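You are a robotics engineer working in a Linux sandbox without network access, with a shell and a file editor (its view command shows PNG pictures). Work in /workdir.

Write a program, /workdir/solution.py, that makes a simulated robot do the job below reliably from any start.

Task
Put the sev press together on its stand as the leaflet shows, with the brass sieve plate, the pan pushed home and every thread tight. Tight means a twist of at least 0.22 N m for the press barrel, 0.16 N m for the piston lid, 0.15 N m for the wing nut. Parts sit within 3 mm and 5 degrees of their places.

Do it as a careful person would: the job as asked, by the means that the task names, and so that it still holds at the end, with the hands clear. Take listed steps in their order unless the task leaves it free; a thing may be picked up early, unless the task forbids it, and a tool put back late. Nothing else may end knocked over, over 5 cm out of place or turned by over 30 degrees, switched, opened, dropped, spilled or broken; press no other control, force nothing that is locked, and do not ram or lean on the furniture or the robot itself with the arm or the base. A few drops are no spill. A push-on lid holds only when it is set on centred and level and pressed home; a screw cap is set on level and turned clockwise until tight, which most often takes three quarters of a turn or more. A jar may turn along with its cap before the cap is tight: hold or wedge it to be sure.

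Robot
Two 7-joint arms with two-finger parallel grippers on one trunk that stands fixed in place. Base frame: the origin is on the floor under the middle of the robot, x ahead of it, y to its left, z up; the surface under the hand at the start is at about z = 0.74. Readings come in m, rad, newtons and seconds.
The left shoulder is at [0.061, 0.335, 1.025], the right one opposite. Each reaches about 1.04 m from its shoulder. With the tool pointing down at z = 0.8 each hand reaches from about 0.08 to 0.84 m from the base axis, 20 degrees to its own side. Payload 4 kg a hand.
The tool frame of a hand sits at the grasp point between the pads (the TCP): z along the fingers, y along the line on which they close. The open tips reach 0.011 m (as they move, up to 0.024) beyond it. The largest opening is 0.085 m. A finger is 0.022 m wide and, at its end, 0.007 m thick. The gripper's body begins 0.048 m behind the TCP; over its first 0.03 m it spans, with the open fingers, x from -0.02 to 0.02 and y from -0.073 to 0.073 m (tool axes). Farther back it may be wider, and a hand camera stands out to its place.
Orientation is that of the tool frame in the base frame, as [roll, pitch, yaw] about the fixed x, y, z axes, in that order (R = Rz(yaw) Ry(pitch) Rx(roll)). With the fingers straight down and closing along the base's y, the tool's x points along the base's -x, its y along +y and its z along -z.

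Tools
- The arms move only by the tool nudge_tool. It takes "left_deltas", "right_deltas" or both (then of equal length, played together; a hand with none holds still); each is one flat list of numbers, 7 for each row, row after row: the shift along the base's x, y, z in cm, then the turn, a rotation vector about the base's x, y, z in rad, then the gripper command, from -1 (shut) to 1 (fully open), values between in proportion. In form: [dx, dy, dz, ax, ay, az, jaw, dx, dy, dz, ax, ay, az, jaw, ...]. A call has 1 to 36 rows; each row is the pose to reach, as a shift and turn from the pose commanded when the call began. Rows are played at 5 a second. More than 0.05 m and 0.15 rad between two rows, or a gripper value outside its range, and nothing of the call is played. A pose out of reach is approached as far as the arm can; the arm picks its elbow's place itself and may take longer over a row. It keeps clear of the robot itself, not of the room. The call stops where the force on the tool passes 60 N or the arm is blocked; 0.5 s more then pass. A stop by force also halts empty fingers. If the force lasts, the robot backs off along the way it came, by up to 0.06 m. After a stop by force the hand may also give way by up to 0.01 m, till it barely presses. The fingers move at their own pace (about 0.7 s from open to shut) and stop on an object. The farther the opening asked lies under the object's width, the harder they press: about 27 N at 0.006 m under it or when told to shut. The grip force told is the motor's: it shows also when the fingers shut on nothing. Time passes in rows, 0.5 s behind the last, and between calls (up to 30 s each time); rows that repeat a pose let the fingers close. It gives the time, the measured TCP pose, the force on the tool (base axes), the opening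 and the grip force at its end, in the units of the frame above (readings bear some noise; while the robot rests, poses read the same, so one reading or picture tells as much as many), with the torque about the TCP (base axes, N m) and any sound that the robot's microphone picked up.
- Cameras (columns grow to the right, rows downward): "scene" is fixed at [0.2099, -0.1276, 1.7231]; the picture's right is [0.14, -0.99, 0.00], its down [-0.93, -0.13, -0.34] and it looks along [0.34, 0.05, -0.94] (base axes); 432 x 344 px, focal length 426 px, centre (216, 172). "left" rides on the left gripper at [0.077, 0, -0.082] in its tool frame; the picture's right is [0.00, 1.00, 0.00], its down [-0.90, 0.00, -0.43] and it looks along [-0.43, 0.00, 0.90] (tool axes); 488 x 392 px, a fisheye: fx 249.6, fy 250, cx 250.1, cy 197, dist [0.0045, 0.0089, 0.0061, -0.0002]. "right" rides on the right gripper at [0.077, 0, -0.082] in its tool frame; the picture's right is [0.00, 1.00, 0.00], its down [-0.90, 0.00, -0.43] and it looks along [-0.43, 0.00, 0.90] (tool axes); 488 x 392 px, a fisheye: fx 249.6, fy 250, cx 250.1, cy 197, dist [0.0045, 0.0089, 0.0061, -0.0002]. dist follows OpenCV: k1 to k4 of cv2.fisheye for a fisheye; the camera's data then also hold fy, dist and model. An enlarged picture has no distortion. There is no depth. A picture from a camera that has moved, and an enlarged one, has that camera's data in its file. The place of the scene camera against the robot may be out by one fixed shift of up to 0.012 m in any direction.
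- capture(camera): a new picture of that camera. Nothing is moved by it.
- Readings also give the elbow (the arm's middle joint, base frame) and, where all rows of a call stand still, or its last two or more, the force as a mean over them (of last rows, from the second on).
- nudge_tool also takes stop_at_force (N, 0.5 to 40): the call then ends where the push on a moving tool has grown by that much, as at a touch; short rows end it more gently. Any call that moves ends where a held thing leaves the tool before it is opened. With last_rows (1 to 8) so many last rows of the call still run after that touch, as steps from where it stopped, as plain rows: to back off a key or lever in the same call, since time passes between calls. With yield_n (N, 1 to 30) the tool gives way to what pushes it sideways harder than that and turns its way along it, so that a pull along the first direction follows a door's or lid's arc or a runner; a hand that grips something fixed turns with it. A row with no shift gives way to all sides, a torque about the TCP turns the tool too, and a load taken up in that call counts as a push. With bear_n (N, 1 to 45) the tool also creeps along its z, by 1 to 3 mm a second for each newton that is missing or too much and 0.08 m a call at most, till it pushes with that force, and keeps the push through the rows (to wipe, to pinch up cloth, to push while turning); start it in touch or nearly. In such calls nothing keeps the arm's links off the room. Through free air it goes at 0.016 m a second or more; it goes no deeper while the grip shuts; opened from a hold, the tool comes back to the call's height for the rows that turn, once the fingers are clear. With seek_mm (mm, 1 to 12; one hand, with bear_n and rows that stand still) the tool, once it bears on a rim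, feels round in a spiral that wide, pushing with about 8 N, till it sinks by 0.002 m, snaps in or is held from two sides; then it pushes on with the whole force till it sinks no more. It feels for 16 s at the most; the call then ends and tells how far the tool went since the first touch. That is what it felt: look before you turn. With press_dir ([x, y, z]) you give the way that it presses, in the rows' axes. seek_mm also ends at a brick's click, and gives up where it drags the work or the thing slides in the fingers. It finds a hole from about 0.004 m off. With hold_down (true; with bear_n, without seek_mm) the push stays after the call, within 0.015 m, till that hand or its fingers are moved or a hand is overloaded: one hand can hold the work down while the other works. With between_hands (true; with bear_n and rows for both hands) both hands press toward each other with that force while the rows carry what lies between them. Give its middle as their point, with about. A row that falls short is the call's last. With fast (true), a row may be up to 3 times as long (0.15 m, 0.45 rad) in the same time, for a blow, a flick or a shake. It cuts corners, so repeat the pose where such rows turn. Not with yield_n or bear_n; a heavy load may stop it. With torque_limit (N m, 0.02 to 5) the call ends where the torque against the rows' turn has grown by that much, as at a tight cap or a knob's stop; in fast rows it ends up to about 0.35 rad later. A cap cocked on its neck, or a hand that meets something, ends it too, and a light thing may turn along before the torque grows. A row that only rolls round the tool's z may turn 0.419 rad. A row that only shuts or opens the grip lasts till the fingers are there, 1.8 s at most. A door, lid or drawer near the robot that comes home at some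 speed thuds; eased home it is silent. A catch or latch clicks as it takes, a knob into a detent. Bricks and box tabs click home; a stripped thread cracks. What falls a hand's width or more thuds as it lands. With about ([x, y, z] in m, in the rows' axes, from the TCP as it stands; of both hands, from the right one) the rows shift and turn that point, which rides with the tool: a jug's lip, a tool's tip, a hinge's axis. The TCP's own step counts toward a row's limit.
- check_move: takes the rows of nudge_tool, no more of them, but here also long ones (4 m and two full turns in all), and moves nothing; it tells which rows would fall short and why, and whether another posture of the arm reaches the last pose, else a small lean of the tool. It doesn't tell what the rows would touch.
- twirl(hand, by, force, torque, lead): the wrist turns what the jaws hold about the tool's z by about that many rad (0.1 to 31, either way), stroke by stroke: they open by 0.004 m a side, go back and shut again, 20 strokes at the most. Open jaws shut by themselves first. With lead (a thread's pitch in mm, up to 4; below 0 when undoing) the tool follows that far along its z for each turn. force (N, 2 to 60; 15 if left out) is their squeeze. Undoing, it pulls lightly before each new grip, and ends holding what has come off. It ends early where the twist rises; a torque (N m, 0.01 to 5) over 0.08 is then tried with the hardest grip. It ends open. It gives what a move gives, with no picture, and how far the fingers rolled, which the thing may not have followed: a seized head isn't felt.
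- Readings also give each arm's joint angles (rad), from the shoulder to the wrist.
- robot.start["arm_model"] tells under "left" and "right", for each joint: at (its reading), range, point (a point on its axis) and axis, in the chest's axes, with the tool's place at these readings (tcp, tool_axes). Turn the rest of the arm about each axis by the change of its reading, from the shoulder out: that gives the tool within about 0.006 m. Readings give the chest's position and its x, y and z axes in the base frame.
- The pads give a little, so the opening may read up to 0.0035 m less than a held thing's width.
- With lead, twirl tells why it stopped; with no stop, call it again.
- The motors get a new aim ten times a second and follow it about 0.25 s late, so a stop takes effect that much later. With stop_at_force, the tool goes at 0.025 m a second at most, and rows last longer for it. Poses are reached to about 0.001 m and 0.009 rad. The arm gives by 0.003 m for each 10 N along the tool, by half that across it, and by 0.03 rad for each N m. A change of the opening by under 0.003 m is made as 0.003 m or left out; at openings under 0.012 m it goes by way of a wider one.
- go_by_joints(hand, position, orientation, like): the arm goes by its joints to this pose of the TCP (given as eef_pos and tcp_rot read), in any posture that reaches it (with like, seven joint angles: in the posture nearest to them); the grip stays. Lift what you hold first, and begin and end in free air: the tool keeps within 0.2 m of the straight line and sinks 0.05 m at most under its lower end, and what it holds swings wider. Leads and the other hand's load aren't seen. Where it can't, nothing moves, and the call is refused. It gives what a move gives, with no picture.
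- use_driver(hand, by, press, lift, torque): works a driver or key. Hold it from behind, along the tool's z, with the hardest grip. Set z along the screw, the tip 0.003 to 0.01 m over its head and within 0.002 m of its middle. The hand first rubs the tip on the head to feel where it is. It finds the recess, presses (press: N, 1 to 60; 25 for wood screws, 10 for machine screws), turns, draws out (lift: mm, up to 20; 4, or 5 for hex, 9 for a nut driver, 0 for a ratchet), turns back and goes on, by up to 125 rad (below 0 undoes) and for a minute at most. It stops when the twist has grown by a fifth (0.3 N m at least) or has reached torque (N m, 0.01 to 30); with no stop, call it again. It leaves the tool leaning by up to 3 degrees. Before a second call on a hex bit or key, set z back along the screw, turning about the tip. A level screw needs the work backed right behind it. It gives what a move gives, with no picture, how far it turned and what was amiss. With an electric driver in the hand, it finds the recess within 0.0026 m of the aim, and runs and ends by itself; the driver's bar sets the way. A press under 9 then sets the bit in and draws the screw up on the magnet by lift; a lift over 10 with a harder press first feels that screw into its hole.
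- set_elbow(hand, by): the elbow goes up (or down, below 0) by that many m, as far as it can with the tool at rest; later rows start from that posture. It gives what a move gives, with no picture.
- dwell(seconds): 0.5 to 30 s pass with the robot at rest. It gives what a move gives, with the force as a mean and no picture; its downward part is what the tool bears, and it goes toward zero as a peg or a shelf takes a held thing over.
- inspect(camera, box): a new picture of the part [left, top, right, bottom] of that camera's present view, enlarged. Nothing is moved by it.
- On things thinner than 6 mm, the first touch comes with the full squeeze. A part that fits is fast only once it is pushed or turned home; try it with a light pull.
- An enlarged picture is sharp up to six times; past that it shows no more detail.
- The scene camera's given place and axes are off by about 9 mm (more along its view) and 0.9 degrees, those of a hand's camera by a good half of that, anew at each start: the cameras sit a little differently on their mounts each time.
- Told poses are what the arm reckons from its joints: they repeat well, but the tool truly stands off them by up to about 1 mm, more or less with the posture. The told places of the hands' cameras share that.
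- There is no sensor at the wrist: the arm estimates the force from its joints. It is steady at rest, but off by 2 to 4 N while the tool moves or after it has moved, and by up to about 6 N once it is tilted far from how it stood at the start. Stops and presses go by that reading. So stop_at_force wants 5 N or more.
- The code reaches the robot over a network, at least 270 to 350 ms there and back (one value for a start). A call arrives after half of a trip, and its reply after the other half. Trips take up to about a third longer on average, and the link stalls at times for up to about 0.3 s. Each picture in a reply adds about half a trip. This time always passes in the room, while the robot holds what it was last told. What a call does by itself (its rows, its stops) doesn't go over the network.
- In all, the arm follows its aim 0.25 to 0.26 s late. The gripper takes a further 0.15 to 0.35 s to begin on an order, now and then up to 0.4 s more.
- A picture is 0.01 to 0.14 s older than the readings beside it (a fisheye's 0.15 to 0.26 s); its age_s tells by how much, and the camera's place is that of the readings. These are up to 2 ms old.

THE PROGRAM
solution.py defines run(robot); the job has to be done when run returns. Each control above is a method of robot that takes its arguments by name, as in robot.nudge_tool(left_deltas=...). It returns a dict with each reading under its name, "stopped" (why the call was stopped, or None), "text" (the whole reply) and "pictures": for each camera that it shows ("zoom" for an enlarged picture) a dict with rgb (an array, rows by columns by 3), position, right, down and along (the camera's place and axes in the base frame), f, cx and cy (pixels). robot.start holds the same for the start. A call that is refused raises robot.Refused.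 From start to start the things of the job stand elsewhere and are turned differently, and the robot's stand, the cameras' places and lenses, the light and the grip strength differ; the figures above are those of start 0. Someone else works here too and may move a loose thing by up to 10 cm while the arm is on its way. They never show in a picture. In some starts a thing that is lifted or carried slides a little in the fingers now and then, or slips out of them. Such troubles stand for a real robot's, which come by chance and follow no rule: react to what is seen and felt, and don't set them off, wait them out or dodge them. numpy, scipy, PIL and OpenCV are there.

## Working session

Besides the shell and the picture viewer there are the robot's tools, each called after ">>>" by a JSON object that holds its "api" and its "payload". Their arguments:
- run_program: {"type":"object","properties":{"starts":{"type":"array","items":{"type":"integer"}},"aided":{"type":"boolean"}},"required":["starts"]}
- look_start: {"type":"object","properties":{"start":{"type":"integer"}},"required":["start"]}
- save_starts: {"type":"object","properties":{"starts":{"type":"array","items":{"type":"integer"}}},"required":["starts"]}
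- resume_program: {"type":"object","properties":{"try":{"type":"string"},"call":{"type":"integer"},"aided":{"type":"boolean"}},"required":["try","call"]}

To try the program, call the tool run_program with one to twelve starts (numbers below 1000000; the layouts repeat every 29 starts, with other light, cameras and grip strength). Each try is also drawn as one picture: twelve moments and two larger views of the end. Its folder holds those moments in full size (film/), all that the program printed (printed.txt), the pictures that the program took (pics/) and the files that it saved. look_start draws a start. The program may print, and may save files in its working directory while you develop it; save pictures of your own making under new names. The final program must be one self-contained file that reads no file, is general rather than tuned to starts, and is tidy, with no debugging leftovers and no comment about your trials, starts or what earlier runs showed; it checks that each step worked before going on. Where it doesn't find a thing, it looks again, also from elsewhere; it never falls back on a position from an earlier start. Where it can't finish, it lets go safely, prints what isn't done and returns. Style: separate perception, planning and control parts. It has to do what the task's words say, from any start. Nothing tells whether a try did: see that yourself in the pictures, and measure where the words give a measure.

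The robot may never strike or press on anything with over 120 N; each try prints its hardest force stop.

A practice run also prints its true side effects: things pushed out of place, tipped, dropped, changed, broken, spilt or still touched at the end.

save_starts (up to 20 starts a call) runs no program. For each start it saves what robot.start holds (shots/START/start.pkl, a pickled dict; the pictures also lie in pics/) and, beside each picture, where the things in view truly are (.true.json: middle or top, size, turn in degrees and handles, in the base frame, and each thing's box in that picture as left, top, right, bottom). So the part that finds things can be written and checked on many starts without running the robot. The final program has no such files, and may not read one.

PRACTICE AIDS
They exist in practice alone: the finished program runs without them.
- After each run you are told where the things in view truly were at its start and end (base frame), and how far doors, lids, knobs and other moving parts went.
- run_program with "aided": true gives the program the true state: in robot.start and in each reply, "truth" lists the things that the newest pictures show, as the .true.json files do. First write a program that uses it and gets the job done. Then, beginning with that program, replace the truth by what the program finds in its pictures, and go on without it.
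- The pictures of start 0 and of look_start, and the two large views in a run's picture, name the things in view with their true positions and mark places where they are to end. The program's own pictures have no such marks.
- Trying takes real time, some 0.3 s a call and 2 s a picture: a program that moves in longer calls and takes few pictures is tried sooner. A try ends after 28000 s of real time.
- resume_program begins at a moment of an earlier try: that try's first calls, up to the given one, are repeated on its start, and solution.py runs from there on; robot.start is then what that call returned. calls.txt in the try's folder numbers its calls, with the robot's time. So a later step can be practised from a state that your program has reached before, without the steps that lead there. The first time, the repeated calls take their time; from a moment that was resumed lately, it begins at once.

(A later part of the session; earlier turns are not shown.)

```bash
cd /workdir && cat src/c_reach.py src/d_arm.py
```

```text
# ======================================================================================
# Planning
# ======================================================================================

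ROOM = (-0.75, 0.53)
FOREARM = Shape([Prism(circle(82, sides=10), (-75, 260), BLACK)], 20.0)
DETOURS = ((0, 0), (0.09, 0), (0.13, 0), (0.09, 0.05), (0.17, 0), (0.13, 0.06), (0.24, 0), (0.17, 0.1),
           (0.24, 0.05), (0.24, 0.12), (0.24, 0.2), (0.3, 0.12), (0.3, 0.25), (0.05, 0), (0.05, 0.05))


class Kinematics:
    """An arm's posture for a tool pose, with the elbow at the top of its circle."""

    def __init__(self, model, chest):
        points = np.array(model["point"])
        self.shoulder = np.array([*points[0, :2], points[1, 2]]) + chest
        self.upper = np.linalg.norm(points[3] - points[1])
        self.fore = np.linalg.norm(points[5] - points[3])
        self.hand = np.linalg.norm(model["tcp"] - points[5])
        self.outward = np.sign(self.shoulder[1])
        self.barred = []

    def wrist(self, poses):
        return poses[..., :3, 3] - self.hand * poses[..., :3, 2]

    def posture(self, poses):
        """The elbow's place, the wrist's distance, and the forearm twist, wrist bend and roll."""
        poses = np.asarray(poses)
        tool_x, tool_z = poses[..., :3, 0], poses[..., :3, 2]
        wrist = self.wrist(poses)
        span = np.linalg.norm(wrist - self.shoulder, axis=-1, keepdims=True)
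        along = (wrist - self.shoulder) / span
        hinge = unit(np.cross(Z, along))
        foot = (self.upper ** 2 - self.fore ** 2 + span ** 2) / (2 * span)
        rise = np.sqrt(np.maximum(self.upper ** 2 - foot ** 2, 0))
        elbow = self.shoulder + foot * along + rise * np.cross(along, hinge)
        forearm = unit(wrist - elbow)
        pitch_axis = unit(np.cross(forearm, tool_z))
        twist = np.arctan2(np.sum(np.cross(hinge, pitch_axis) * forearm, -1), np.sum(hinge * pitch_axis, -1))
        bend = np.arccos(np.clip(np.sum(forearm * tool_z, -1), -1, 1))
        roll = np.arctan2(-np.sum(pitch_axis * tool_x, -1), np.sum(np.cross(tool_z, pitch_axis) * tool_x, -1))
        return elbow, span[..., 0], twist, bend, roll

    def forearm(self, pose):
        wrist = self.wrist(pose)
        return FOREARM, shift(*wrist) @ turn(swing(Z, self.posture(pose)[0] - wrist))

    def limb(self, load, pose):
        """What the tool carries and the forearm, as bodies."""
        return carried(load, pose) + [self.forearm(pose)]

    def roll(self, poses):
        return self.posture(poses)[4]

    def slack(self, poses, any_roll=False):
        """How far the poses are inside the reach: in m, with 0.1 m for each rad of joint travel. The
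        wrist keeps off the trunk, and off the places where the arm has fallen short."""
        _, span, twist, bend, roll = self.posture(poses)
        wrist = self.wrist(np.asarray(poses))
        angles = [2.3 - np.abs(twist), bend - 0.4, 1.92 - bend, 2.7 - np.abs(roll) * (not any_roll)]
        return np.min([self.upper + self.fore - 0.011 - span, span - 0.3, 0.1 * np.min(angles, axis=0),
                       wrist[..., 0] - 0.26 + np.maximum(self.outward * wrist[..., 1] - 0.1, 0),
                       *(np.linalg.norm(wrist - place, axis=-1) - 0.03 for place in self.barred)], axis=0)

    def joints(self, pose):
        elbow, span, twist, bend, roll = self.posture(pose)
        upper = elbow - self.shoulder
        ahead = unit((self.wrist(pose) - self.shoulder) * [1, 1, 0])
        crook = np.arccos((span ** 2 - self.upper ** 2 - self.fore ** 2) / (2 * self.upper * self.fore))
        angles = [-self.outward * heading(ahead), np.arctan2(upper @ ahead, upper[2]), 0.0, crook,
                  self.outward * twist, bend, self.outward * roll]
        return [float(angle) for angle in angles]

    def blend(self, start, end):
        """Poses from start to end, rolling the way round that keeps the last joint off its stop."""
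        tilt = swing(start[:3, 2], end[:3, 2])
        rest = inverse(turn(tilt) @ start) @ end
        spin = heading(rest[:3, 0])
        for _ in range(2):
            travel = np.linalg.norm(end[:3, 3] - start[:3, 3])
            count = int(max(travel / 0.03, np.hypot(spin, np.linalg.norm(tilt)) / 0.11)) + 1
            path = np.array([turn(tilt * t) @ start @ turn(Z * spin * t) for t in np.linspace(0, 1, count + 1)])
            path[:, :3, 3] = np.linspace(start[:3, 3], end[:3, 3], count + 1)
            rolls = self.roll(path)
            wraps = np.round((np.unwrap(rolls)[-1] - rolls[-1]) / (2 * np.pi))
            if not wraps:
                break
            spin -= 2 * np.pi * wraps
        return path[1:]


def straight(start, end, step=0.03):
    """Poses along the short way from start to end."""
    rotvec = rotvec_between(start, end)
    travel = end[:3, 3] - start[:3, 3]
    count = int(max(np.linalg.norm(travel) / step, np.linalg.norm(rotvec) / 0.11)) + 1
    return np.array([shift(*(travel * t)) @ turn(rotvec * t, start[:3, 3]) @ start
                     for t in np.linspace(0, 1, count + 1)[1:]])


def clearance(moving, obstacles, limit=0.03, floor=TABLE):
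    """The least distance of the moving bodies from the obstacles, the table and the room."""
    for shape, pose in moving:
        corners = apply(pose, shape.corners)
        limit = min(limit, corners[:, 2].min() - floor, ROOM[1] - corners[:, 1].max(),
                    corners[:, 1].min() - ROOM[0])
        for obstacle in obstacles:
            if limit > 0:
                limit = gap_between((shape, pose), obstacle, limit)
    return limit


def carried(load, pose):
    return [(shape, pose @ offset) for shape, offset in load]


def route(kinematics, start, goal, load, obstacles):
    """A clear path for the tool and its load, lifted and drawn in as far as needed, or None."""
    gaps = np.array([clearance(kinematics.limb(load, pose), obstacles) for pose in (start, goal)])
    if gaps[1] < 0:
        return None
    slack = min(0.0, *kinematics.slack([start, goal])) - 0.004
    far = np.linalg.norm(goal[:2, 3] - start[:2, 3]) > 0.1 or np.linalg.norm(rotvec_between(start, goal)) > 0.6
    floors = [min(shape.lowest(pose) for shape, pose in carried(load, end)) for end in (start, goal)]

    def via(pose, rise, pull):
        inward = unit((kinematics.shoulder - pose[:3, 3]) * [1, 1, 0])
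        return shift(*(pull * inward + max(rise, 0) * Z)) @ pose

    for height, pull in DETOURS:
        if far and not height:
            continue
        stops = [via(pose, TABLE + height - floor, pull) for pose, floor in zip((start, goal), floors)]
        stops = [start] + [stop for stop, end in zip(stops, (start, goal)) if not np.allclose(stop, end)] + [goal]
        path = np.concatenate([kinematics.blend(a, b) for a, b in itertools.pairwise(stops)])
        if kinematics.slack(path).min() < slack:
            continue
        away = np.linalg.norm(path[:, None, :3, 3] - [start[:3, 3], goal[:3, 3]], axis=-1)
        needed = np.minimum(0.02, (gaps - 0.3 * np.abs(gaps) - 0.001 + 0.15 * away).min(axis=1))
        if all(clearance(kinematics.limb(load, pose), obstacles, 0.021) >= least for pose, least in zip(path, needed)):
            return path
    return None


@functools.lru_cache(maxsize=None)
def sight_lines():
    """Tool axes, and rays of the hand's camera that pass clear of the fingers, for viewing."""
    axes, rays, costs = [], [], []
    for azimuth, lean, bearing, aside in itertools.product(
            np.arange(24) * np.pi / 12, (0, 0.2, 0.4, -0.2), (0.05, 0.25, 0.42), (0, 0.35, -0.35)):
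        axes.append(turn(Z * azimuth) @ DOWN @ turn(-Y * lean))
        rays.append(unit([-np.sin(bearing), np.sin(aside), np.cos(bearing)]))
        costs.append(0.5 * abs(lean) + 0.4 * abs(aside) + 0.3 * abs(bearing - 0.3))
    return np.array(axes), np.array(rays), np.array(costs)


def viewpoints(kinematics, start, point, distance, slant, eyes=()):
    """Reachable tool poses that view the point at about this slant and from a new side, best first."""
    poses, rays, costs = (values.copy() for values in sight_lines())
    sight = np.einsum("nij,nj->ni", poses[:, :3, :3], rays)
    poses[:, :3, 3] = point - distance * sight - poses[:, :3, :3] @ MOUNT[:3, 3]
    costs += 3 * np.abs(np.arccos(-sight[:, 2]) - slant)
    costs += np.linalg.norm(poses[:, :3, 3] - start[:3, 3], axis=1)
    costs += 0.15 * np.abs(kinematics.roll(poses) - kinematics.roll(start))
    for eye in eyes:
        costs += 4 * np.maximum(0.85 - np.arccos(np.clip(sight @ unit(point - eye), -1, 1)), 0)
    order = [k for k in np.argsort(costs)]
    reachable = kinematics.slack(poses) > 0.005
    return [(costs[k], poses[k]) for k in order if reachable[k]]


# ======================================================================================
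# Control
# ======================================================================================

class Trouble(Exception):
    """A step did not work out."""


class Arm:
    """One arm with its gripper and its camera."""

    def __init__(self, robot, side):
        self.robot, self.side = robot, side
        self.reply = robot.start
        self.kinematics = Kinematics(robot.start["arm_model"][side], robot.start["chest position"])
        self.camera = Camera()
        self.overview = View(robot.start["pictures"][side], self.camera)
        self.jaw = WIDEST
        self.held = None
        self.in_hand = None
        self.grasp = None
        place = np.array([0.42, 0.38 * self.kinematics.outward, 1.06])
        self.rest = shift(*place) @ turn(Z * np.pi) @ DOWN

    def call(self, control, **arguments):
        try:
            return getattr(self.robot, control)(**arguments)
        except self.robot.Refused as refusal:
            raise Trouble(f"{control} was refused: {refusal}") from None

    def reading(self, name):
        return np.array(self.reply[f"{self.side}_{name}"])

    @property
    def pose(self):
        return pose_of(Rotation.from_euler("xyz", self.reading("tcp_rot")).as_matrix(), self.reading("eef_pos"))

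    @property
    def opening(self):
        return float(self.reading("opening"))

    @property
    def twist(self):
        """The torque against a clockwise turn of the tool."""
        return float(-self.reading("ft_torque") @ self.pose[:3, 2])

    @property
    def load(self):
        """The hand and what it holds, as bodies in the tool frame."""
        hand = [(hand_shape(self.opening), np.eye(4))]
        return hand + [(self.held.shape, self.in_hand)] if self.held else hand

    @property
    def gripping(self):
        """Whether something keeps the fingers from closing as far as they were told to."""
        return self.opening > self.jaw + 0.0015

    def send(self, path, **options):
        """Plays up to 36 poses as one call and returns why it stopped early, if it did."""
        start = self.pose
        jaw = float(np.clip(2 * self.jaw / WIDEST - 1, -1, 1))
        rows = [[*(100 * (pose[:3, 3] - start[:3, 3])), *rotvec_between(start, pose), jaw] for pose in path]
        self.reply = self.call("nudge_tool", **{f"{self.side}_deltas": np.ravel(rows).tolist()}, **options)
        return self.reply["stopped"]

    def follow(self, path, **options):
        """Moves along a path through free air."""
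        while len(path):
            turns = [np.linalg.norm(rotvec_between(self.pose, pose)) for pose in path[:36]]
            count = max(1, int(np.argmax(np.append(turns, np.pi) > 1.9)))
            stopped = self.send(path[:count], **options)
            if stopped:
                raise Trouble(f"the {self.side} arm was stopped: {stopped}")
            goal, path = path[count - 1], path[count:]
            if np.linalg.norm(goal[:3, 3] - self.pose[:3, 3]) > 0.008 or np.linalg.norm(rotvec_between(goal, self.pose)) > 0.04:
                dbg('short', goal[:3, 3], self.pose[:3, 3], rotvec_between(goal, self.pose), self.reading('joint angles'), self.reading('contact_force'), self.reply['text'][-200:])
                if np.linalg.norm(self.reading("contact_force")) < 10:
                    self.kinematics.barred.append(self.kinematics.wrist(goal))
                raise Trouble(f"the {self.side} arm fell short")
            self.raise_elbow()

    def slide(self, goal, step=0.01):
        self.follow(straight(self.pose, goal, step))

    def feel(self, goal, force=8.0, step=0.002):
        """Moves straight to a pose, slowly; tells whether a touch ended the move."""
        path = straight(self.pose, goal, step)
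        return any(self.send(path[k:k + 36], stop_at_force=force) for k in range(0, len(path), 36))

    def resting_twist(self):
        self.reply = self.call("dwell", seconds=1.0)
        return self.twist

    def seek(self):
        """Feels round in a spiral until what the hand holds sinks into its seat."""
        self.send([self.pose] * 2, bear_n=9, seek_mm=4, press_dir=[0, 0, -1])

    def spin(self, start, angle, step=0.14, pitch=0.0, **options):
        """Turns the tool about the axis of a pose, following a thread; gives the pose that it has
        come to on that axis, and whether the turn was stopped."""
        def turned(by):
            return start @ shift(z=pitch * by / (2 * np.pi)) @ turn(Z * by)

        count = int(abs(angle) / step) + 1
        for angles in np.array_split(np.linspace(0, angle, count + 1)[1:], int(abs(angle) / 1.7) + 1):
            if self.send([turned(by) for by in angles], **options):
                return turned(angles[-1] + heading((inverse(turned(angles[-1])) @ self.pose)[:, 0])), True
        return turned(angle), False

    def tighten(self, tool, torque, idle):
        """Turns on in small steps until the twist has risen over the idle one by the torque; gives
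        the pose come to and whether it has."""
        twists = [0.0] * 3
        while self.kinematics.roll(tool) < 2.6 and np.mean(twists[-3:]) < torque:
            if len(twists) > 12 and np.mean(twists[-5:]) < torque / 4:
                break
            tool = self.spin(tool, 0.06)[0]
            twists.append(self.twist - idle)
        dbg('tighten', np.round(twists[3:], 2).tolist(), idle)
        return tool, np.mean(twists[-3:]) >= torque

    def twirl(self, angle, torque, pitch):
        """Screws what lies between the fingers; gives the angle turned and whether the torque was reached."""
        self.reply = self.call("twirl", hand=self.side, by=angle, force=20, torque=torque, lead=np.sign(angle) * pitch)
        self.jaw = self.opening
        return abs(self.reply["fingers rolled"]), "torque asked for" in (self.reply["stopped"] or "")

    def raise_elbow(self):
        top = self.kinematics.posture(self.pose)[0]
        if np.linalg.norm(top - self.reading("elbow")) > 0.05:
            self.reply = self.call("set_elbow", hand=self.side, by=0.3)

    def unwind(self, pose):
        """Goes to a pose in free air by the joints, into the posture that the plans count on."""
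        angles = Rotation.from_matrix(pose[:3, :3]).as_euler("xyz")
        self.reply = self.call("go_by_joints", hand=self.side, position=pose[:3, 3].tolist(),
                               orientation=angles.tolist(), like=self.kinematics.joints(pose))

    def set_jaw(self, opening):
        self.jaw = float(np.clip(opening, 0, WIDEST))
        self.send([self.pose])

    def grip(self, width):
        """Shuts on a thing; tells whether it has the width that it should."""
        self.set_jaw(width - 0.0065)
        return self.gripping and abs(self.opening - width) < 0.003

    def picture(self, point=None, radius=0.0):
        """A view from the hand's camera: all of it, or enlarged on a ball round a point."""
        if point is None:
            picture = self.call("capture", camera=self.side)["pictures"][self.side]
        else:
            point = apply(self.overview.tool @ inverse(self.pose), point)
            size = self.overview.size
            half = np.clip(radius * self.overview.pixels_per_metre(point), size[0] / 12, size[1] / 2 - 1)
            middle = np.clip(self.overview.project(point), half, size - half)
            window = np.round(np.concatenate([middle - half, middle + half])).astype(int).tolist()
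            picture = self.call("inspect", camera=self.side, box=window)["pictures"]["zoom"]
        if not self.camera.count:
            self.camera.balance(picture["rgb"])
        self.camera.compare(picture, self.pose)
        return View(picture, self.camera, self.opening)
```

```bash
cd /workdir && cat src/c_tasks.py
```

```text
SLANTS = (35, 45, 55, 65, 90, 115, 125, 135, 145, 180)
APPROACH = 0.045
SPOTS = list(itertools.product((0.35, 0.40, 0.45), 0.08 * np.arange(-5, 6)))
BEST_SPOT = np.array([0.40, 0.0])
ASIDE = -1


@dataclass
class Pinch:
    """A family of pinches (mm, degrees): the heading of the closing line, the width along it and a
    point on it; the tool's leans about it; how far the tips may reach past the point; the greatest
    lean with which the part can be fitted. In a grounded pinch the tips have to touch the floor."""
    bearing: float
    width: float
    point: tuple
    leans: tuple
    depths: tuple
    fit_lean: float = -1
    cost: float = 0.0
    grounded: bool = False


PINCHES = {
    "pan": [Pinch(0, 3.4, (51.7, 0, 32), (0, 15, 30), (12, 8, 4), 30)],
    "cup": [Pinch(90, 58.1, (0, 0, 19), (0, 15, 30), (6, 4, 2), 30),
            Pinch(65, 58.1, (0, 0, 19), (0, 15), (6, 4), 15, 0.3),
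            Pinch(115, 58.1, (0, 0, 19), (0, 15), (6, 4), 15, 0.3),
            Pinch(90, 58.1, (0, 0, 13), SLANTS, (8, 4), cost=0.3)],
    "sieve plate": [Pinch(0, 49.4, (0, 0, 1.35), (0, 12, 24), (3.5, 2.6), 24),
                    Pinch(0, 49.4, (0, 0, 1.35), (0,), (0.7,), 0, 1.0, grounded=True)],
    "barrel": [Pinch(0, 50.0, (0, 0, 55), (0,), (16, 8), 0),
               Pinch(0, 50.0, (0, 0, 40), SLANTS, (12, 6)),
               Pinch(0, 50.0, (0, 0, 58), SLANTS[:5], (10,), cost=0.4),
               Pinch(0, 50.0, (0, 0, 20), SLANTS[2:], (10,), cost=0.4)],
    "lid": [Pinch(0, 59.4, (0, 0, 17), (0,), (3,), 0),
            Pinch(0, 59.4, (0, 0, 13.6), SLANTS, (10, 7, 4))],
    "crank": [Pinch(90, 19.6, (0, 0, 5.5), (0, 15, 30), (3.5, 1.5, -0.5), 30),
              Pinch(0, 17.4, (62, 0, 23), (0, *SLANTS), (7, 4), cost=0.3),
              Pinch(90, 17.4, (62, 0, 23), (0, 20), (10,), cost=0.5)],
    "wing nut": [Pinch(0, 35.6, (0, 0, 13), (0, 15), (9, 5), 15),
                 Pinch(0, 35.6, (0, 0, 14), (45, 135, 150, 180), (5,), cost=0.5),
                 Pinch(0, 35.4, (0, 0, 15), (120,), (3.5,), grounded=True),
                 *[Pinch(roll, 35.4, (0, 0, 15), (80, 90), (6,), grounded=True) for roll in (0, 8, -8, 16, -16)]],
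}


@dataclass(eq=False)
class Grasp:
    """A pinch: the tool's pose in the thing's frame and the width between the pads. A rough one
    serves only to put the thing aside, as the thing may turn in the fingers."""
    tool: np.ndarray
    width: float
    cost: float
    fits: bool = False
    grounded: bool = False
    rough: bool = False


def contact_length(shape, tool, width):
    """The length over which the shorter of the two pads touches the shape, were it a little off."""
    x, y, z = apply(inverse(tool), shape.points).T
    under = (np.abs(x) < 0.010) & (np.abs(tip_reach(width) - 0.0195 - z) < 0.018)
    touches = [under & (side * y > width / 2 - 0.8 * MM) for side in (1, -1)]
    return min(np.hypot(np.ptp(x[touch]), np.ptp(z[touch])) if touch.any() else 0.0 for touch in touches)


def fingers_clear(shape, tool, width):
    return gap_between((finger_shape(width + 0.004), tool), (shape, np.eye(4)), MM) > 0.6 * MM


@functools.lru_cache(maxsize=None)
def grasps_of(thing):
    grasps = []
    for pinch in PINCHES[thing.name]:
        bearing, width = np.radians(pinch.bearing), pinch.width * MM
        for lean, depth in itertools.product({side * lean for lean in pinch.leans for side in (1, -1)}, pinch.depths):
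            tool = (shift(*np.array(pinch.point) * MM) @ turn(level(bearing) * np.radians(lean))
                    @ turn(Z * (bearing + np.pi / 2)) @ DOWN @ shift(z=depth * MM - tip_reach(width)))
            length = 5 * MM if pinch.grounded else contact_length(thing.shape, tool, width)
            if length > 1.2 * MM and fingers_clear(thing.shape, tool, width):
                fits = abs(lean) <= pinch.fit_lean
                cost = pinch.cost + 2 * MM / length + 0.025 * (max(pinch.depths) - depth) + 0.01 * abs(lean) * fits
                for side in (tool, tool @ turn(Z * np.pi)):
                    blocks_view = fits and apply(inverse(side), thing.shape.centre)[0] > 0.015 and thing.name == "crank"
                    grasps.append(Grasp(side, width, cost + 0.6 * blocks_view, fits, pinch.grounded))
    return grasps


def rough_grasps(thing):
    """Pinches from above for a thing as it lies, the better the more squarely the pads meet it."""
    points = apply(thing.pose, thing.shape.points) - thing.centre
    grasps = []
    for bearing, lean in itertools.product(np.arange(18) * np.pi / 18, (0, 0.3, -0.3)):
        axes = turn(Z * bearing) @ DOWN @ turn(Y * lean)
        x, y, z = (points @ axes[:3, :3]).T
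        found = []
        for offset, tip in itertools.product(np.arange(x.min(), x.max(), 0.003),
                                             np.arange(z.max() - MM, z.min() + 0.004, -0.002)):
            firm = (np.abs(x - offset) < 0.0095) & (z < tip - 0.002) & (z > tip - 0.035)
            near = (np.abs(x - offset) < 0.0125) & (z < tip + MM)
            if firm.sum() < 8 or np.ptp(y[near]) > WIDEST - 0.012:
                continue
            pads = [np.column_stack([x, z])[firm & (side * y > (side * y[firm]).max() - 0.7 * MM)] for side in (1, -1)]
            skew = np.linalg.norm(pads[0][:, None] - pads[1], axis=-1).min() / max(np.ptp(y[firm]), MM)
            margin = tip - max(pad[:, 1].min() for pad in pads)
            slope = np.ptp(y[near]) - np.ptp(y[firm])
            cost = 3 * skew + 150 * slope + 25 * abs(offset) + 0.003 / min(margin, 0.01)
            if cost < 3:
                found.append((cost, offset, tip, (y[near].max() + y[near].min()) / 2, np.ptp(y[near])))
        for cost, offset, tip, middle, width in sorted(found)[:6]:
            tool = inverse(thing.pose) @ shift(*thing.centre) @ axes @ shift(offset, middle, tip - tip_reach(width))
            if fingers_clear(thing.shape, tool, width):
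                grasps += [Grasp(tool @ turn(Z * flip), width, 0.5 + cost, rough=True) for flip in (0, np.pi)]
    return grasps


@dataclass
class Move:
    """Which arm takes a thing, how, and the poses along which the thing is then set down."""
    arm: object
    grasp: Grasp
    source: np.ndarray
    opening: float
    way: np.ndarray
    cost: float


def posture_cost(kinematics, tools, width, back=APPROACH):
    """What it costs to have the tool at each pose and to back off from it: infinite out of reach
    or in the table."""
    slack = np.minimum(kinematics.slack(tools), kinematics.slack(tools @ shift(z=-back)) + 0.003)
    lowest = (tools[..., 2, :3] @ hand_shape(width).corners.T).min(axis=-1) + tools[..., 2, 3]
    cost = (12 * np.maximum(0.03 - slack, 0) + 0.04 * np.abs(kinematics.roll(tools))
            + 0.6 * (1 + tools[..., 2, 2]) ** 2 + 0.5 * np.abs(tools[..., 2, 1]))
    return np.where((slack > 0.002) & (lowest > TABLE + 0.4 * MM), cost, np.inf)


def stroke_cost(kinematics, strokes, width):
    """The same for rows of poses, which count as infinite where the wrist would have to unwind."""
    smooth = np.abs(np.diff(kinematics.roll(strokes), axis=1)).max(axis=1) < 2
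    return np.where(smooth, posture_cost(kinematics, strokes, width, 0.0).max(axis=1), np.inf)


@dataclass
class Surroundings:
    """What a hand has to mind: floors, which the fingers may come very near, and other obstacles."""
    arms: list
    floors: list
    obstacles: list

    def crowding(self, arm, tools, opening):
        """What it costs to have the hand at these poses: infinite where it is too near to things."""
        hands = [(hand_shape(opening), tool) for tool in tools]
        forearms = [arm.kinematics.forearm(tools[k]) for k in {0, len(tools) - 1}]
        parked = [(hand_shape(WIDEST), other.rest) for other in self.arms if other is not arm]
        gap = 3 * clearance(hands, self.floors, 0.003)
        gap = clearance(hands, self.obstacles + parked, gap, floor=0)
        gap = clearance(forearms, self.floors + self.obstacles + parked, gap + 0.006) - 0.006
        return 1.5 * (1 - gap / 0.009) ** 2 if gap > 1.2 * MM else np.inf

    def best_stroke(self, strokes, opening, prices=0.0):
        """The arm and the row of tool poses that suit best, or None."""
        strokes = np.array(strokes)
        options = [(cost, arm, stroke) for arm in self.arms
                   for cost, stroke in zip(stroke_cost(arm.kinematics, strokes, opening) + prices, strokes)]
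        least, best = np.inf, None
        for cost, arm, stroke in sorted(options, key=lambda option: option[0]):
            if cost < least:
                cost += self.crowding(arm, stroke, opening)
                if cost < least:
                    least, best = cost, (arm, stroke)
        return best

    def free_spots(self, radius):
        disc = Shape([tube(radius / MM, (1, 90), PAPER)], 8.0)
        spots = [shift(*spot, TABLE) for spot in SPOTS]
        return [spot for spot in spots if clearance([(disc, spot)], self.floors + self.obstacles, floor=0) > 0]


def rested(shape, pose):
    """The pose into which a thing rocks when it is let go on the table."""
    if pose[2, 2] > 0.5:
        pose = turn(swing(pose[:3, 2], Z), pose[:3, 3]) @ pose
    return shift(z=TABLE - shape.lowest(pose)) @ pose


class Planner:
    """Finds how to bring one thing to its seat, setting it down on the way where it must.

    Each of the ways is a row of poses that ends at the seat. stops counts the set-downs of a plan;
    with ASIDE the thing is merely put on a free spot as it lies.
    """

    def __init__(self, thing, room, ways=()):
        self.thing, self.room, self.ways = thing, room, np.array(ways)
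        self.known = {}

    def next_move(self):
        """The first move of the shortest plan, and how often that plan sets the thing down."""
        for stops in range(4 if self.seat_in_reach() else 0):
            move = self.move(self.thing.pose, stops)
            if move:
                return move, stops
        return None, None

    def seat_in_reach(self):
        return len(self.ways) and any(self.recall(self.delivery, arm, grasp, 0)[1] is not None
                                      for arm in self.room.arms for grasp in grasps_of(self.thing) if grasp.fits)

    def recall(self, method, *arguments):
        key = (method.__name__, *(a.tobytes() if isinstance(a, np.ndarray) else a for a in arguments))
            self.known[key] = method(*arguments)

    def stagings(self, stops, bearing):
        """Ways down onto free spots of the table: upright at the last stop, also lying before. A thing
        that rights itself may be let go tipped about the pinch, which runs along the bearing."""
        tilts = sorted({0.0, self.thing.rock, -self.thing.rock}, key=abs)
        upright = [turn(X * tilt) @ turn(-Z * bearing) for tilt in tilts]
        lying = [turn(X * np.pi / 2), turn(-X * np.pi / 2)]
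        as_now = [pose_of(twin[:3, :3]) for twin in self.thing.twins(self.thing.pose)[:self.thing.folds or 1]]
        rests = {ASIDE: [pose_of(self.thing.pose[:3, :3])], 1: upright}.get(stops, upright + lying)
        rests = [rest @ shift(*-self.thing.shape.centre) for rest in rests + as_now * (stops > 1 and self.thing.rock > 0)]
        poses = [spot @ turn(Z * k * np.pi / 6) @ shift(z=-self.thing.shape.lowest(rest)) @ rest
                 for rest in rests for spot in self.room.free_spots(self.thing.shape.radius + 0.03) for k in range(12)]
        return np.array([[shift(z=0.025) @ pose, pose] for pose in poses]).reshape(-1, 2, 4, 4)

    def access(self, arm, grasp, pose, outward=(0.0, 0.015, 0.03, APPROACH)):
        """The cost and the opening with which the hand can come at, or leave, the thing."""
        tool = pose @ grasp.tool
        best, closed = (np.inf, None), self.room.crowding(arm, [tool], grasp.width)
        for extra, penalty in ((0.022, 0.0), (0.013, 0.15), (0.008, 0.5)):
            if closed + penalty < best[0]:
                opening = min(grasp.width + extra, WIDEST)
                cost = self.room.crowding(arm, [tool @ shift(z=-back) for back in outward], opening)
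                best = min(best, (max(cost, closed) + penalty, opening), key=lambda entry: entry[0])
        return best

    def way_costs(self, arm, grasp, stops):
        bearing = round(wrap(heading(grasp.tool[:, 1]), np.pi), 2) if self.thing.rock and stops > 0 else 0
        ways = self.recall(self.stagings, stops, bearing) if stops else self.ways
        tools = ways @ grasp.tool
        tools = np.concatenate([tools, tools[:, -1:] @ shift(z=-min(APPROACH, self.thing.shape.radius))], axis=1)
        prices = 0.5 * np.linalg.norm(ways[:, -1, :2, 3] - BEST_SPOT, axis=1) + 0.5 * np.abs(np.prod(ways[:, -1, 2, 1:3], axis=1))
        return ways, stroke_cost(arm.kinematics, tools, grasp.width) + prices * (stops != 0)

    def delivery(self, arm, grasp, stops):
        """The cost and the way of setting the thing down from this grasp so that the plan can go on."""
        ways, costs = self.recall(self.way_costs, arm, grasp, stops)
        best = (np.inf, None)
        for k in np.argsort(costs)[:40]:
            if costs[k] >= best[0] - 0.25:
                break
            cost = costs[k] + max(self.room.crowding(arm, ways[k] @ grasp.tool, grasp.width),
                                  self.access(arm, grasp, ways[k][-1], (0.0, APPROACH))[0])
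            if cost < best[0] and stops > 0:
                onward = self.recall(self.move, rested(self.thing.shape, ways[k][-1]), stops - 1)
                cost = cost + 0.1 * onward.cost if onward else np.inf
            best = min(best, (cost, ways[k]), key=lambda entry: entry[0])
        return best

    def move(self, pose, stops):
        """The cheapest move from this pose in a plan with so many stops, or None."""
        sources = pose[None] if stops == ASIDE else self.thing.twins(pose)
        grasps = rough_grasps(self.thing) if stops == ASIDE else grasps_of(self.thing)
        options = []
        for arm, grasp in itertools.product(self.room.arms, grasps):
            if stops or grasp.fits:
                tools = sources @ grasp.tool
                costs = posture_cost(arm.kinematics, tools, grasp.width) + grasp.cost
                if grasp.grounded:
                    costs[(np.abs(tools[:, 2, 1]) > 0.08) | (tools[:, 2, 2] > -0.95)] = np.inf
                if np.isfinite(costs).any():
                    onward = self.recall(self.way_costs, arm, grasp, stops)[1].min(initial=np.inf)
                    options += [(cost + onward, cost, arm, grasp, source) for cost, source in zip(costs, sources)]
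        best = None
        for bound, cost, arm, grasp, source in sorted(options, key=lambda option: option[0]):
            limit = best.cost - 0.15 if best else np.inf
            if bound >= limit:
                break
            access, opening = self.recall(self.access, arm, grasp, source)
            if bound + access < limit:
                onward, way = self.recall(self.delivery, arm, grasp, stops)
                if cost + access + onward < limit:
                    best = Move(arm, grasp, source, opening, way, cost + access + onward)
        return best


@dataclass
class Seat:
    """Where a part goes, in mm over its base's origin: at the end, when it is merely set on, and
    when it is lined up above; with the turns (degrees) in which it may go on."""
    base: str
    final: float
    stop: float
    hover: float
    turns: tuple = tuple(range(0, 360, 15))


SEATS = {"cup": Seat("stand", 56.3, 56.3, 86, (90, 270)),
         "sieve plate": Seat("cup", 8, 31, 40),
         "barrel": Seat("cup", 10.5, 17, 36),
         "lid": Seat("barrel", 57.3, 63.3, 87.5),
         "crank": Seat("lid", 58, 58, 93, (0, 90, 180, 270)),
         "wing nut": Seat("lid", 69, 75, 87)}
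PAN_HOME = shift(0.008, 0, 0.0075)
HIGHEST_WORK = 0.245


def ways_down(seat, base):
    return [[base @ shift(z=height * MM) @ turn(Z * np.radians(angle)) for height in (seat.hover, seat.stop)]
            for angle in seat.turns]


def along_lugs(ways, stand):
    """Of the crank's ways, those that leave it near the line of the cup's lugs, where its weight
    does least to tip the press."""
    return [way for way in ways if abs(way[-1][:3, 0] @ stand[:3, 1]) > 0.68]


def pan_ways(pan, stand, others):
    """Clear ways in under the ring, from level to nose first, that end a little short of home."""
    ways = []
    for pitch in np.radians((0, 18, 35)):
        outside = 50 + 18 * np.sin(pitch)
        noses = ((outside, 42, 1), (outside, 13, 1), (25, 12.5, 0.9), (0, 10.5, 0.62), (-25, 9.5, 0.28), (-32, 9, 0))
        way = [stand @ shift(x * MM, 0, z * MM) @ turn(-Y * pitch * share) @ shift(0.05) for x, z, share in noses]
        if clearance([(pan, pose) for pose in way], others) > 0.002:
            ways.append(way)
    return ways


def pushes(home):
    """Strokes in which the side of the shut fingers pushes the pan home by its tab."""
    strokes = []
    for lean, tilt, flip in itertools.product((0, 0.17, 0.35), (0, 0.3, -0.3), (0, np.pi)):
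        below = 0.016 if lean or tilt else 0.032
        tool = (shift(0.0534, 0, 0.042) @ turn(-Y * lean) @ turn(X * tilt, (0, 0, -0.008))
                @ shift(0.011, 0, tip_reach(0) - below) @ turn(Z * flip) @ DOWN)
        strokes.append([home @ shift(x, 0, z) @ tool for x, z in ((0.02, 0.04), (0.02, 0), (0, 0))])
    return strokes


def plunges(place, height, opening, back, leans=(0,)):
    """Strokes that bring the fingertips down the axis of a place to a height, in any turn."""
    tools = [place @ shift(z=height) @ turn(Z * angle) @ DOWN @ turn(Y * lean) @ shift(z=-tip_reach(opening))
             for angle in np.arange(12) * np.pi / 6 for lean in leans]
    return [[tool @ shift(z=-back), tool] for tool in tools]


def stand_shift(stand, arms, others):
    """A short clear slide of the stand that brings its top well into reach; zero if it is already."""
    def slack(step):
        tool = shift(*(stand.pose[:3, 3] + step + HIGHEST_WORK * Z)) @ DOWN
        return min(0.012, max(arm.kinematics.slack(tool, any_roll=True) for arm in arms))

    steps = [length * level(np.pi + angle) for length in (0.02, 0.028, 0.036, 0.044)
             for angle in (0, 0.15, -0.15, 0.3, -0.3, 0.45, -0.45, 0.7, -0.7)]
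    room = min(0.005, clearance([stand.body], others, floor=0) - MM)
    steps = [step for step in steps if slack(step) > slack(0 * step)
             and clearance([(stand.shape, shift(*step) @ stand.pose)], others, floor=0) > room]
    return max(steps, key=slack, default=np.zeros(3))


def drags(stand, step):
    """Strokes that take the stand by its ring and slide it, and prices for how they would twist it."""
    strokes, prices = [], []
    for angle, flip in itertools.product(np.radians((0, 25, -25, 180, 155, -155)), (1, -1)):
        tool = stand @ shift(*(0.0362 * level(angle) + 0.076 * Z)) @ turn(Z * (angle + flip * np.pi / 2)) @ DOWN
        strokes.append([shift(z=0.04) @ tool, tool, shift(*step) @ tool])
        prices.append(20 * abs(np.cross(tool[:3, 3] - apply(stand, 0.02 * X), unit(step))[2]))
    return strokes, np.array(prices)
```

```bash
cd /workdir && cat src/e_bench.py src/a_things.py
```

```text
AREA = ((0.3, -0.6), (0.92, 0.48))
UNSEEN = (Shape([box((330, 950), (-620, 520), (0, 85), PAPER)], 30.0), shift(z=TABLE))
CALIBRATION_VIEWS = ((0.24, 0.6, -2.2), (0.3, 0.1, -1.1), (0.23, 0.55, 0.0), (0.21, 0.1, 1.1),
                     (0.24, 0.6, 2.2), (0.32, 0.7, 1.5))


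class Bench:
    """The things on the table as they were last seen, and the arms that go round and look at them."""

    def __init__(self, robot):
        self.arms = [Arm(robot, side) for side in ("left", "right")]
        self.things = {thing.name: thing for thing in press_things()}
        self.stand = self.things["stand"]
        self.boards = [self.things["large board"], self.things["small board"]]
        self.active = self.arms[0]
        self.overviews = []
        self.seen = {}

    def bodies(self, *without):
        without += tuple(arm.held for arm in self.arms)
        return [thing.body for thing in self.things.values() if thing.pose is not None and thing not in without]

    def room(self, *without):
        floors = [thing for thing in self.things.values() if thing.fitted or thing in (self.stand, *self.boards)]
        return Surroundings(self.arms, [thing.body for thing in floors if thing not in without],
                            self.bodies(*without, *floors))

    def obstacles(self, arm):
        hands = [(hand_shape(WIDEST), other.rest) for other in self.arms if other is not arm]
        unseen = [UNSEEN] if any(thing.pose is None for thing in self.things.values()) else []
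        return self.bodies() + hands + unseen

    def go(self, arm, goal, opening=None):
        """Brings a hand to a pose by a clear way, the other hand to its rest first. Down among the
        things it goes gently, as one of them may have been moved."""
        if arm is not self.active:
            self.go(self.active, self.active.rest)
            self.active = arm
        if opening is not None and opening != arm.jaw:
            sweep = [(hand_shape(width), arm.pose) for width in np.linspace(arm.opening, opening, 4)]
            if clearance(sweep, self.obstacles(arm)) < 0.005:
                self.go(arm, arm.rest)
            arm.set_jaw(opening)
        if np.allclose(goal, arm.pose, atol=0.001):
            return
        path = route(arm.kinematics, arm.pose, goal, arm.load, self.obstacles(arm))
        if path is None:
            legs = [route(arm.kinematics, *ends, arm.load, self.obstacles(arm))
                    for ends in ((arm.pose, arm.rest), (arm.rest, goal))]
            if any(leg is None for leg in legs):
                raise Trouble(f"there is no clear way for the {arm.side} arm")
            path = np.concatenate(legs)
        high = [k for k, pose in enumerate(path) if clearance(carried(arm.load, pose), [], floor=TABLE + 0.07) > 0]
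        swift = max(high, default=-1) + 1
        arm.follow(path[:swift])
        arm.follow(path[swift:], stop_at_force=15)

    def look(self, point, radius, views=(), arms=None, distance=0.23, slant=0.5, roll=None, at=None):
        """An enlarged view of a point, from another side than the given views, unhidden if it can be."""
        options = []
        for arm in arms or self.arms:
            eyes = [view.eye for view in views]
            for cost, pose in viewpoints(arm.kinematics, arm.pose, point, distance, slant, eyes):
                cost += 0.5 * (arm is not self.active)
                if roll is not None:
                    cost += 2 * abs(arm.kinematics.roll(pose) - roll * arm.kinematics.outward)
                options.append((cost, arm, pose))
        clear = []
        for cost, arm, pose in sorted(options, key=lambda option: option[0]):
            if len(clear) < 12 and clearance(arm.kinematics.limb(arm.load, pose), self.obstacles(arm)) > 0.018:
                hidden = hidden_share(apply(pose, MOUNT[:3, 3]), point, radius / 3, self.bodies(at)) if at else 0
                clear.append((cost + 2 * hidden, arm, pose))
        if not clear:
            raise Trouble("there is no place to look from")
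        _, arm, pose = min(clear, key=lambda option: option[0])
        self.go(arm, pose)
        return arm.picture(point, radius)

    def survey(self):
        """Takes pictures of the whole table from above."""
        self.overviews = []
        for arm in sorted(self.arms, key=lambda arm: arm is not self.active):
            outward = arm.kinematics.outward
            for x, y in ((0.56, 0.315 * outward - 0.045), (0.53, 0.02 * outward)):
                self.go(arm, shift(x, y, TABLE + 0.3) @ turn(-Z * outward * np.pi / 2) @ DOWN)
                self.overviews.append(arm.picture())

    def calibrate(self, arm, middle):
        """Finds how the camera sits on the hand, from views of the stand and of the finger pads."""
        views = [self.look(middle, 0.105, arms=[arm], distance=distance, slant=slant, roll=roll)
                 for distance, slant, roll in CALIBRATION_VIEWS]
        pads = []
        for opening, radius in ((0.06, 0.05), (0.02, 0.035)):
            arm.set_jaw(opening)
            view = arm.picture(apply(arm.pose, 0.005 * Z), radius)
            view.blockers = []
            pads.append((view, Shape(pad_prisms(arm.opening), 1.5), view.tool))
        arm.set_jaw(WIDEST)
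        return fit_camera(self.stand, views, middle, arm.camera, pads)

    def take_stock(self):
        """Calibrates the cameras and finds everything on the table."""
        for arm in self.arms:
            arm.unwind(arm.rest)
        leaflet = self.things["leaflet"]
        for _ in range(3):
            self.survey()
            leaflet.pose = find_leaflet(leaflet.shape, self.overviews)[1]
            guesses = sightings(self.stand, self.overviews, AREA)
            fits = [self.calibrate(arm, apply(guess, self.stand.shape.centre))
                    for guess in guesses[:1] for arm in self.arms[::-1]]
            if fits and min(score for score, _ in fits) >= self.stand.match:
                break
        else:
            raise Trouble("the stand was not found")
        self.stand.pose = fits[-1][1]
        leaflet.pose = find_leaflet(leaflet.shape, self.overviews)[1]
        for board in self.boards:
            taken = [other.centre for other in self.boards if other.pose is not None]
            guesses = [apply(guess, board.shape.centre) for guess in sightings(board, self.overviews, AREA)]
            guesses = [guess for guess in guesses if all(np.linalg.norm(guess - centre) > 0.18 for centre in taken)]
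            if not guesses:
                raise Trouble(f"the {board.name} was not found")
            pose = max((recognise(board, self.overviews, guess) for guess in guesses[:2]), key=lambda fit: fit[0])[1]
            board.pose = max(board.twins(pose), key=lambda twin: twin[0, 0])
        for thing in self.things.values():
            if thing.pose is None:
                self.find(thing)
        for board in self.boards:
            near = [view for thing, views in self.seen.items() for view in views
                    if np.linalg.norm(thing.centre - board.centre) < 0.2]
            board.pose = polish(board, self.overviews + near, board.pose, self.bodies(board), (3, 2, 1.5))[1]
            board.pose[2, 3] = TABLE

    def examine(self, thing, middle, expected=None):
        """Looks at a place from two sides for a thing; gives (agreement, pose, views)."""
        others, views = self.bodies(thing), []
        for _ in range(2):
            views.append(self.look(middle, thing.shape.radius + 0.024, views, at=thing))
            score, pose = 0.0, None
            if expected is not None:
                score, pose = polish(thing, views, expected, others, (5, 3.5, 2.5, 1.5, 1.2))
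            if middle[2] < TABLE + 0.06:
                other = recognise(thing, views, middle, others)
                if pose is None or other[0] > score + 0.04 * (score > thing.match):
                    score, pose = other
            if score < 0.6 * thing.match:
                break
            middle = apply(pose, thing.shape.centre)
        dbg('examine', thing.name, score, pose, expected, views=views, items=[(thing.shape, pose)] + others)
        return score, pose, views

    def confirm(self, thing):
        """Looks at a thing where it should be and notes its pose; tells whether it is there."""
        if thing.pose is None:
            return False
        score, pose, views = self.examine(thing, thing.centre, thing.pose)
        if score >= 0.8 * thing.match:
            self.accept(thing, pose, views)
        return score >= 0.8 * thing.match

    def locate(self, thing):
        """Makes sure of a thing's pose, searching the table if it is not where it was."""
        if not self.confirm(thing):
            print(f"Looking for the {thing.name}.")
            thing.pose, self.overviews = None, []
            self.find(thing)

    def find(self, thing):
        """Looks for a thing at the places where the overviews may show it, then in new overviews."""
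        best = (0.0, None, None)
        for attempt in range(2):
            if attempt or not self.overviews:
                self.survey()
            taken = self.bodies(thing, self.stand, *self.boards)
            guesses = [guess for guess in sightings(thing, self.overviews, AREA)
                       if not overlaps((thing.shape, guess), taken)]
            for guess in guesses[:5]:
                best = max(best, self.examine(thing, apply(guess, thing.shape.centre)), key=lambda fit: fit[0])
                if best[0] >= thing.match:
                    break
            if best[0] >= 0.85 * thing.match:
                return self.accept(thing, *best[1:])
        raise Trouble(f"the {thing.name} was not found")

    def accept(self, thing, pose, views):
        if thing.name == "barrel":
            if abs(knurl_balance(pose, views)) < 0.7:
                views = views + [self.look(apply(pose, thing.shape.centre), 0.05, views, slant=0.9, at=thing)]
            if knurl_balance(pose, views) < 0:
                pose = pose @ turn(X * np.pi, thing.shape.centre)
        thing.pose = settled(thing.shape, pose, [board.body for board in self.boards])
        self.seen[thing] = views

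    def strays(self, view, near):
        """The loose things round one thing that a view does not show where they should be."""
        strays = []
        for thing in self.things.values():
            if thing.lift and not thing.fitted and thing is not near and thing.pose is not None:
                others = self.bodies(thing)
                if np.linalg.norm(thing.centre - near.centre) < 0.2 and share_in_sight(thing.body, view, others) > 0.5:
                    score = agreement(*thing.body, [view], others, 1.5 * MM)
                    dbg('neighbour', thing.name, score / thing.match)
                    if score < 0.5 * thing.match:
                        strays.append(thing)
        return strays


def stand_shape():
    prisms = [box((-50, 105), (-70, 70), (3, 7.5), GREEN, rounding=1.2),
              box((20, 30), (-5, 5), (0, 3), GREEN),
              tube(45, (55.7, 66), GREEN, bore=29.4, rounding=0.8),
              box((-48.8, -42.2), (-41.7, 41.7), (7.5, 28.5), GREEN, rounding=1.0)]
    for side in (1, -1):
        prisms += [box((-29.7, 29.7), (side * 42.2, side * 53.7), (7.5, 66), GREEN, rounding=1.2),
                   box((-22.3, 22.3), (side * 36, side * 44), (55.7, 66), GREEN, rounding=1.0)]
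        prisms += [box((end * 6.7, end * 14.9), (side * 33, side * 50), (66, 74.1), GREEN, rounding=1.2)
                   for end in (1, -1)]
    return Shape(prisms, 3.0)


def pan_shape():
    inner = rectangle((-48.7, 48.7), (-39.2, 39.2), 7.2)
    return Shape([Prism(rectangle((-50, 50), (-40.5, 40.5), 8.5), (3, 18), STEEL, inner, rounding=0.3),
                  Prism(rectangle((-49, 49), (-39.5, 39.5), 7.5), (0, 3.2), STEEL, rounding=3.0),
                  box((50, 53.4), (-13, 13), (6.4, 42), STEEL)], 2.5)


def cup_shape():
    lugs = [box((side * 27, side * 42.8), (-5.9, 5.9), (10, 17.9), BRASS, rounding=0.6) for side in (1, -1)]
    return Shape([tube(29.05, (7, 24), BRASS, bore=25.8, rounding=0.8),
                  tube(28.7, (0, 8), BRASS, bore=19)] + lugs)


def plate_shape(material):
    return Shape([tube(24.7, (0, 2.7), material, rounding=0.8)], 1.5)


def barrel_shape():
    return Shape([tube(25, (0, 75), BRASS, bore=22.5, rounding=0.8)])


def board_shape(half, fittings=()):
    return Shape([box((-half, half), (-half, half), (0, 10), WOOD, rounding=1.0), *fittings], 5.0)


def railed_board_shape():
    return board_shape(100, [box((-66, -54), (5, 85), (10, 17), WOOD), tube(2.8, (10, 17), WOOD, centre=(-60, -60))])


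def leaflet_shape():
    lean = turn(Y * 0.47)
    return Shape([box((-2, 0), (-210, 210), (0, 297), PAPER, frame=lean)], 6.0)


def spindle_prisms():
    """The top of the lid's spindle: the collar, the square for the crank and the stud for the nut."""
    return [tube(9, (54.9, 58), STEEL),
            box((-3.9, 3.9), (-3.9, 3.9), (58, 67.4), STEEL, rounding=0.2),
            tube(3, (67.4, 79.5), STEEL, rounding=1.2)]


def lid_shape():
    return Shape([tube(21, (0, 9), STEEL, rounding=1.5),
                  tube(29.7, (5.8, 21.5), BRASS, rounding=1.5),
                  tube(10.1, (21.5, 30.6), BRASS, rounding=0.8),
                  tube(6.1, (30.6, 54.9), STEEL), *spindle_prisms()], 1.5)


def crank_shape():
    hole = rectangle((-4.7, 4.7), (-4.7, 4.7))
    return Shape([box((-9.8, 9.8), (-9.8, 9.8), (0, 11), STEEL, hole=hole),
                  box((9, 69.8), (-6.5, 6.5), (0, 5.2), STEEL),
                  tube(8.7, (8, 38.3), RED, centre=(62, 0), rounding=4.0)], 1.5)


def nut_shape():
    wing = [(7, 2.4), (17, 8.4), (17.8, 20.8), (11.2, 20.8), (7, 12.4)]
    wings = [Prism(wing, (-2, 2), BRASS, frame=turn(Z * side) @ turn(X * np.pi / 2)) for side in (0, np.pi)]
    return Shape([tube(7.6, (0, 11.7), BRASS, bore=3.1, rounding=0.8)] + wings, 1.0)


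@dataclass(eq=False)
class Thing:
    """A thing on the table. match is the agreement with pictures that a true pose reaches; folds
    counts its like turns about z (0: round); tilts are the turns from upright in which it can
    rest; lift is how high above the table it may rest; from a tilt of rock it rights itself."""
    name: str
    shape: Shape
    colour: int
    match: float
    folds: int = 1
    tilts: tuple = ()
    lift: float = 0.02
    rock: float = 0.0
    pose: np.ndarray = None
    fitted: bool = False

    @property
    def body(self):
        return self.shape, self.pose

    @property
    def centre(self):
        return apply(self.pose, self.shape.centre)

    def rests(self):
        """Each way to rest on z = 0 over the origin, with the share of a turn after which it repeats."""
        rests = []
        for tilt in ((0, 0, 0), *self.tilts):
            pose = turn(np.radians(tilt)) @ shift(*-self.shape.centre)
            turns = 1 if abs(pose[2, 2]) < 0.999 else 1 / self.folds if self.folds else 0
            rests.append((shift(z=-self.shape.lowest(pose)) @ pose, turns))
        return rests

    def twins(self, pose):
        """The poses that the thing's symmetry makes the same as this one."""
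        if not self.folds:
            pose = pose @ turn(Z * (heading(pose[2]) - np.pi / 2))
        count = self.folds or 24
        return np.array([pose @ turn(Z * 2 * np.pi * k / count) for k in range(count)])

    def turn_between(self, a, b):
        """The least turn between two poses, allowing for the thing's symmetry."""
        tilt = swing(a[:3, 2], b[:3, 2])
        spin = heading((inverse(turn(tilt) @ a) @ b)[:3, 0])
        return np.hypot(np.linalg.norm(tilt), wrap(spin, 2 * np.pi / self.folds) if self.folds else 0)


def press_things():
    return [Thing("stand", stand_shape(), GREEN, 0.40, lift=0),
            Thing("large board", board_shape(110), WOOD, 0.40, 4, lift=0),
            Thing("small board", railed_board_shape(), WOOD, 0.40, 4, lift=0),
            Thing("leaflet", leaflet_shape(), PAPER, 0.35, lift=0),
            Thing("pan", pan_shape(), STEEL, 0.41),
            Thing("cup", cup_shape(), BRASS, 0.48, 2, ((180, 0, 0), (90, 0, 0))),
            Thing("sieve plate", plate_shape(BRASS), BRASS, 0.57, 0),
            Thing("slot plate", plate_shape(STEEL), STEEL, 0.60, 0),
            Thing("barrel", barrel_shape(), BRASS, 0.39, 0, ((90, 0, 0),)),
            Thing("crank", crank_shape(), RED, 0.39, 1, ((90, 0, 0), (-90, 0, 0))),
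            Thing("lid", lid_shape(), BRASS, 0.37, 0, ((90, 0, 0), (115, 0, 0))),
            Thing("wing nut", nut_shape(), BRASS, 0.47, 2, ((90, 0, 0), (120, 0, 0), (180, 0, 0)), rock=0.45)]


def tip_reach(opening):
    """How far the fingertips stand beyond the TCP; they swing forward as they close."""
    return 0.0244 - 0.0572 + np.sqrt(0.0572 ** 2 - (opening / 2 - 0.0051) ** 2)


def pad_prisms(opening):
    half, tip = opening / 2 / MM, tip_reach(opening) / MM
    face = rectangle((-11, 11), (tip - 37.5, tip), 3.0)
    return [Prism(face, sorted((side * half, side * (half + 6.7))), BLACK, frame=turn(X * np.pi / 2), rounding=0.3)
            for side in (1, -1)]


@functools.lru_cache(maxsize=None)
def gripper_shapes(millimetres):
    half, tip = millimetres / 2, tip_reach(millimetres * MM) / MM
    fingers = pad_prisms(millimetres * MM) + [box((-20, 20), (-30, 30), (-85, -48), BLACK)]
    link = [(half + 1, tip - 39), (7, -62), (7, -85), (60 + half / 4, -92 + (42 - half) / 2.2),
            (61 + half / 4, -72 + (42 - half) / 2.2), (half + 33, tip - 38), (half + 14, tip - 36)]
    link = cv2.convexHull(np.float32(link))[:, 0]
    for side in (1, -1):
        fingers += [box((-7.5, 7.5), (side * (half + 6), side * (half + 14)), (tip - 40, tip - 6), BLACK),
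                    Prism(link, (-19.5, 19.5), BLACK, frame=turn(Z * side * np.pi / 2) @ turn(X * np.pi / 2))]
    wrist = [Prism(circle(43, sides=12), (-140, -78), BLACK),
             Prism(circle(56, sides=12), (-310, -138), BLACK),
             box((-63, -36), (-29, 29), (-135, -78), BLACK),
             box((36, 88), (-52, 52), (-176, -131), BLACK),
             box((-20, 20), (-20, 20), (-34, 3), BLACK, frame=shift(0.077, 0, -0.079) @ turn(-Y * 0.445))]
    return Shape(fingers, 6.0), Shape(fingers + wrist, 6.0)


def finger_shape(opening):
    """The part of the hand that its own camera sees."""
    return gripper_shapes(int(round(np.clip(opening, 0, WIDEST) / MM)))[0]


def hand_shape(opening):
    return gripper_shapes(int(round(np.clip(opening, 0, WIDEST) / MM)))[1]
```

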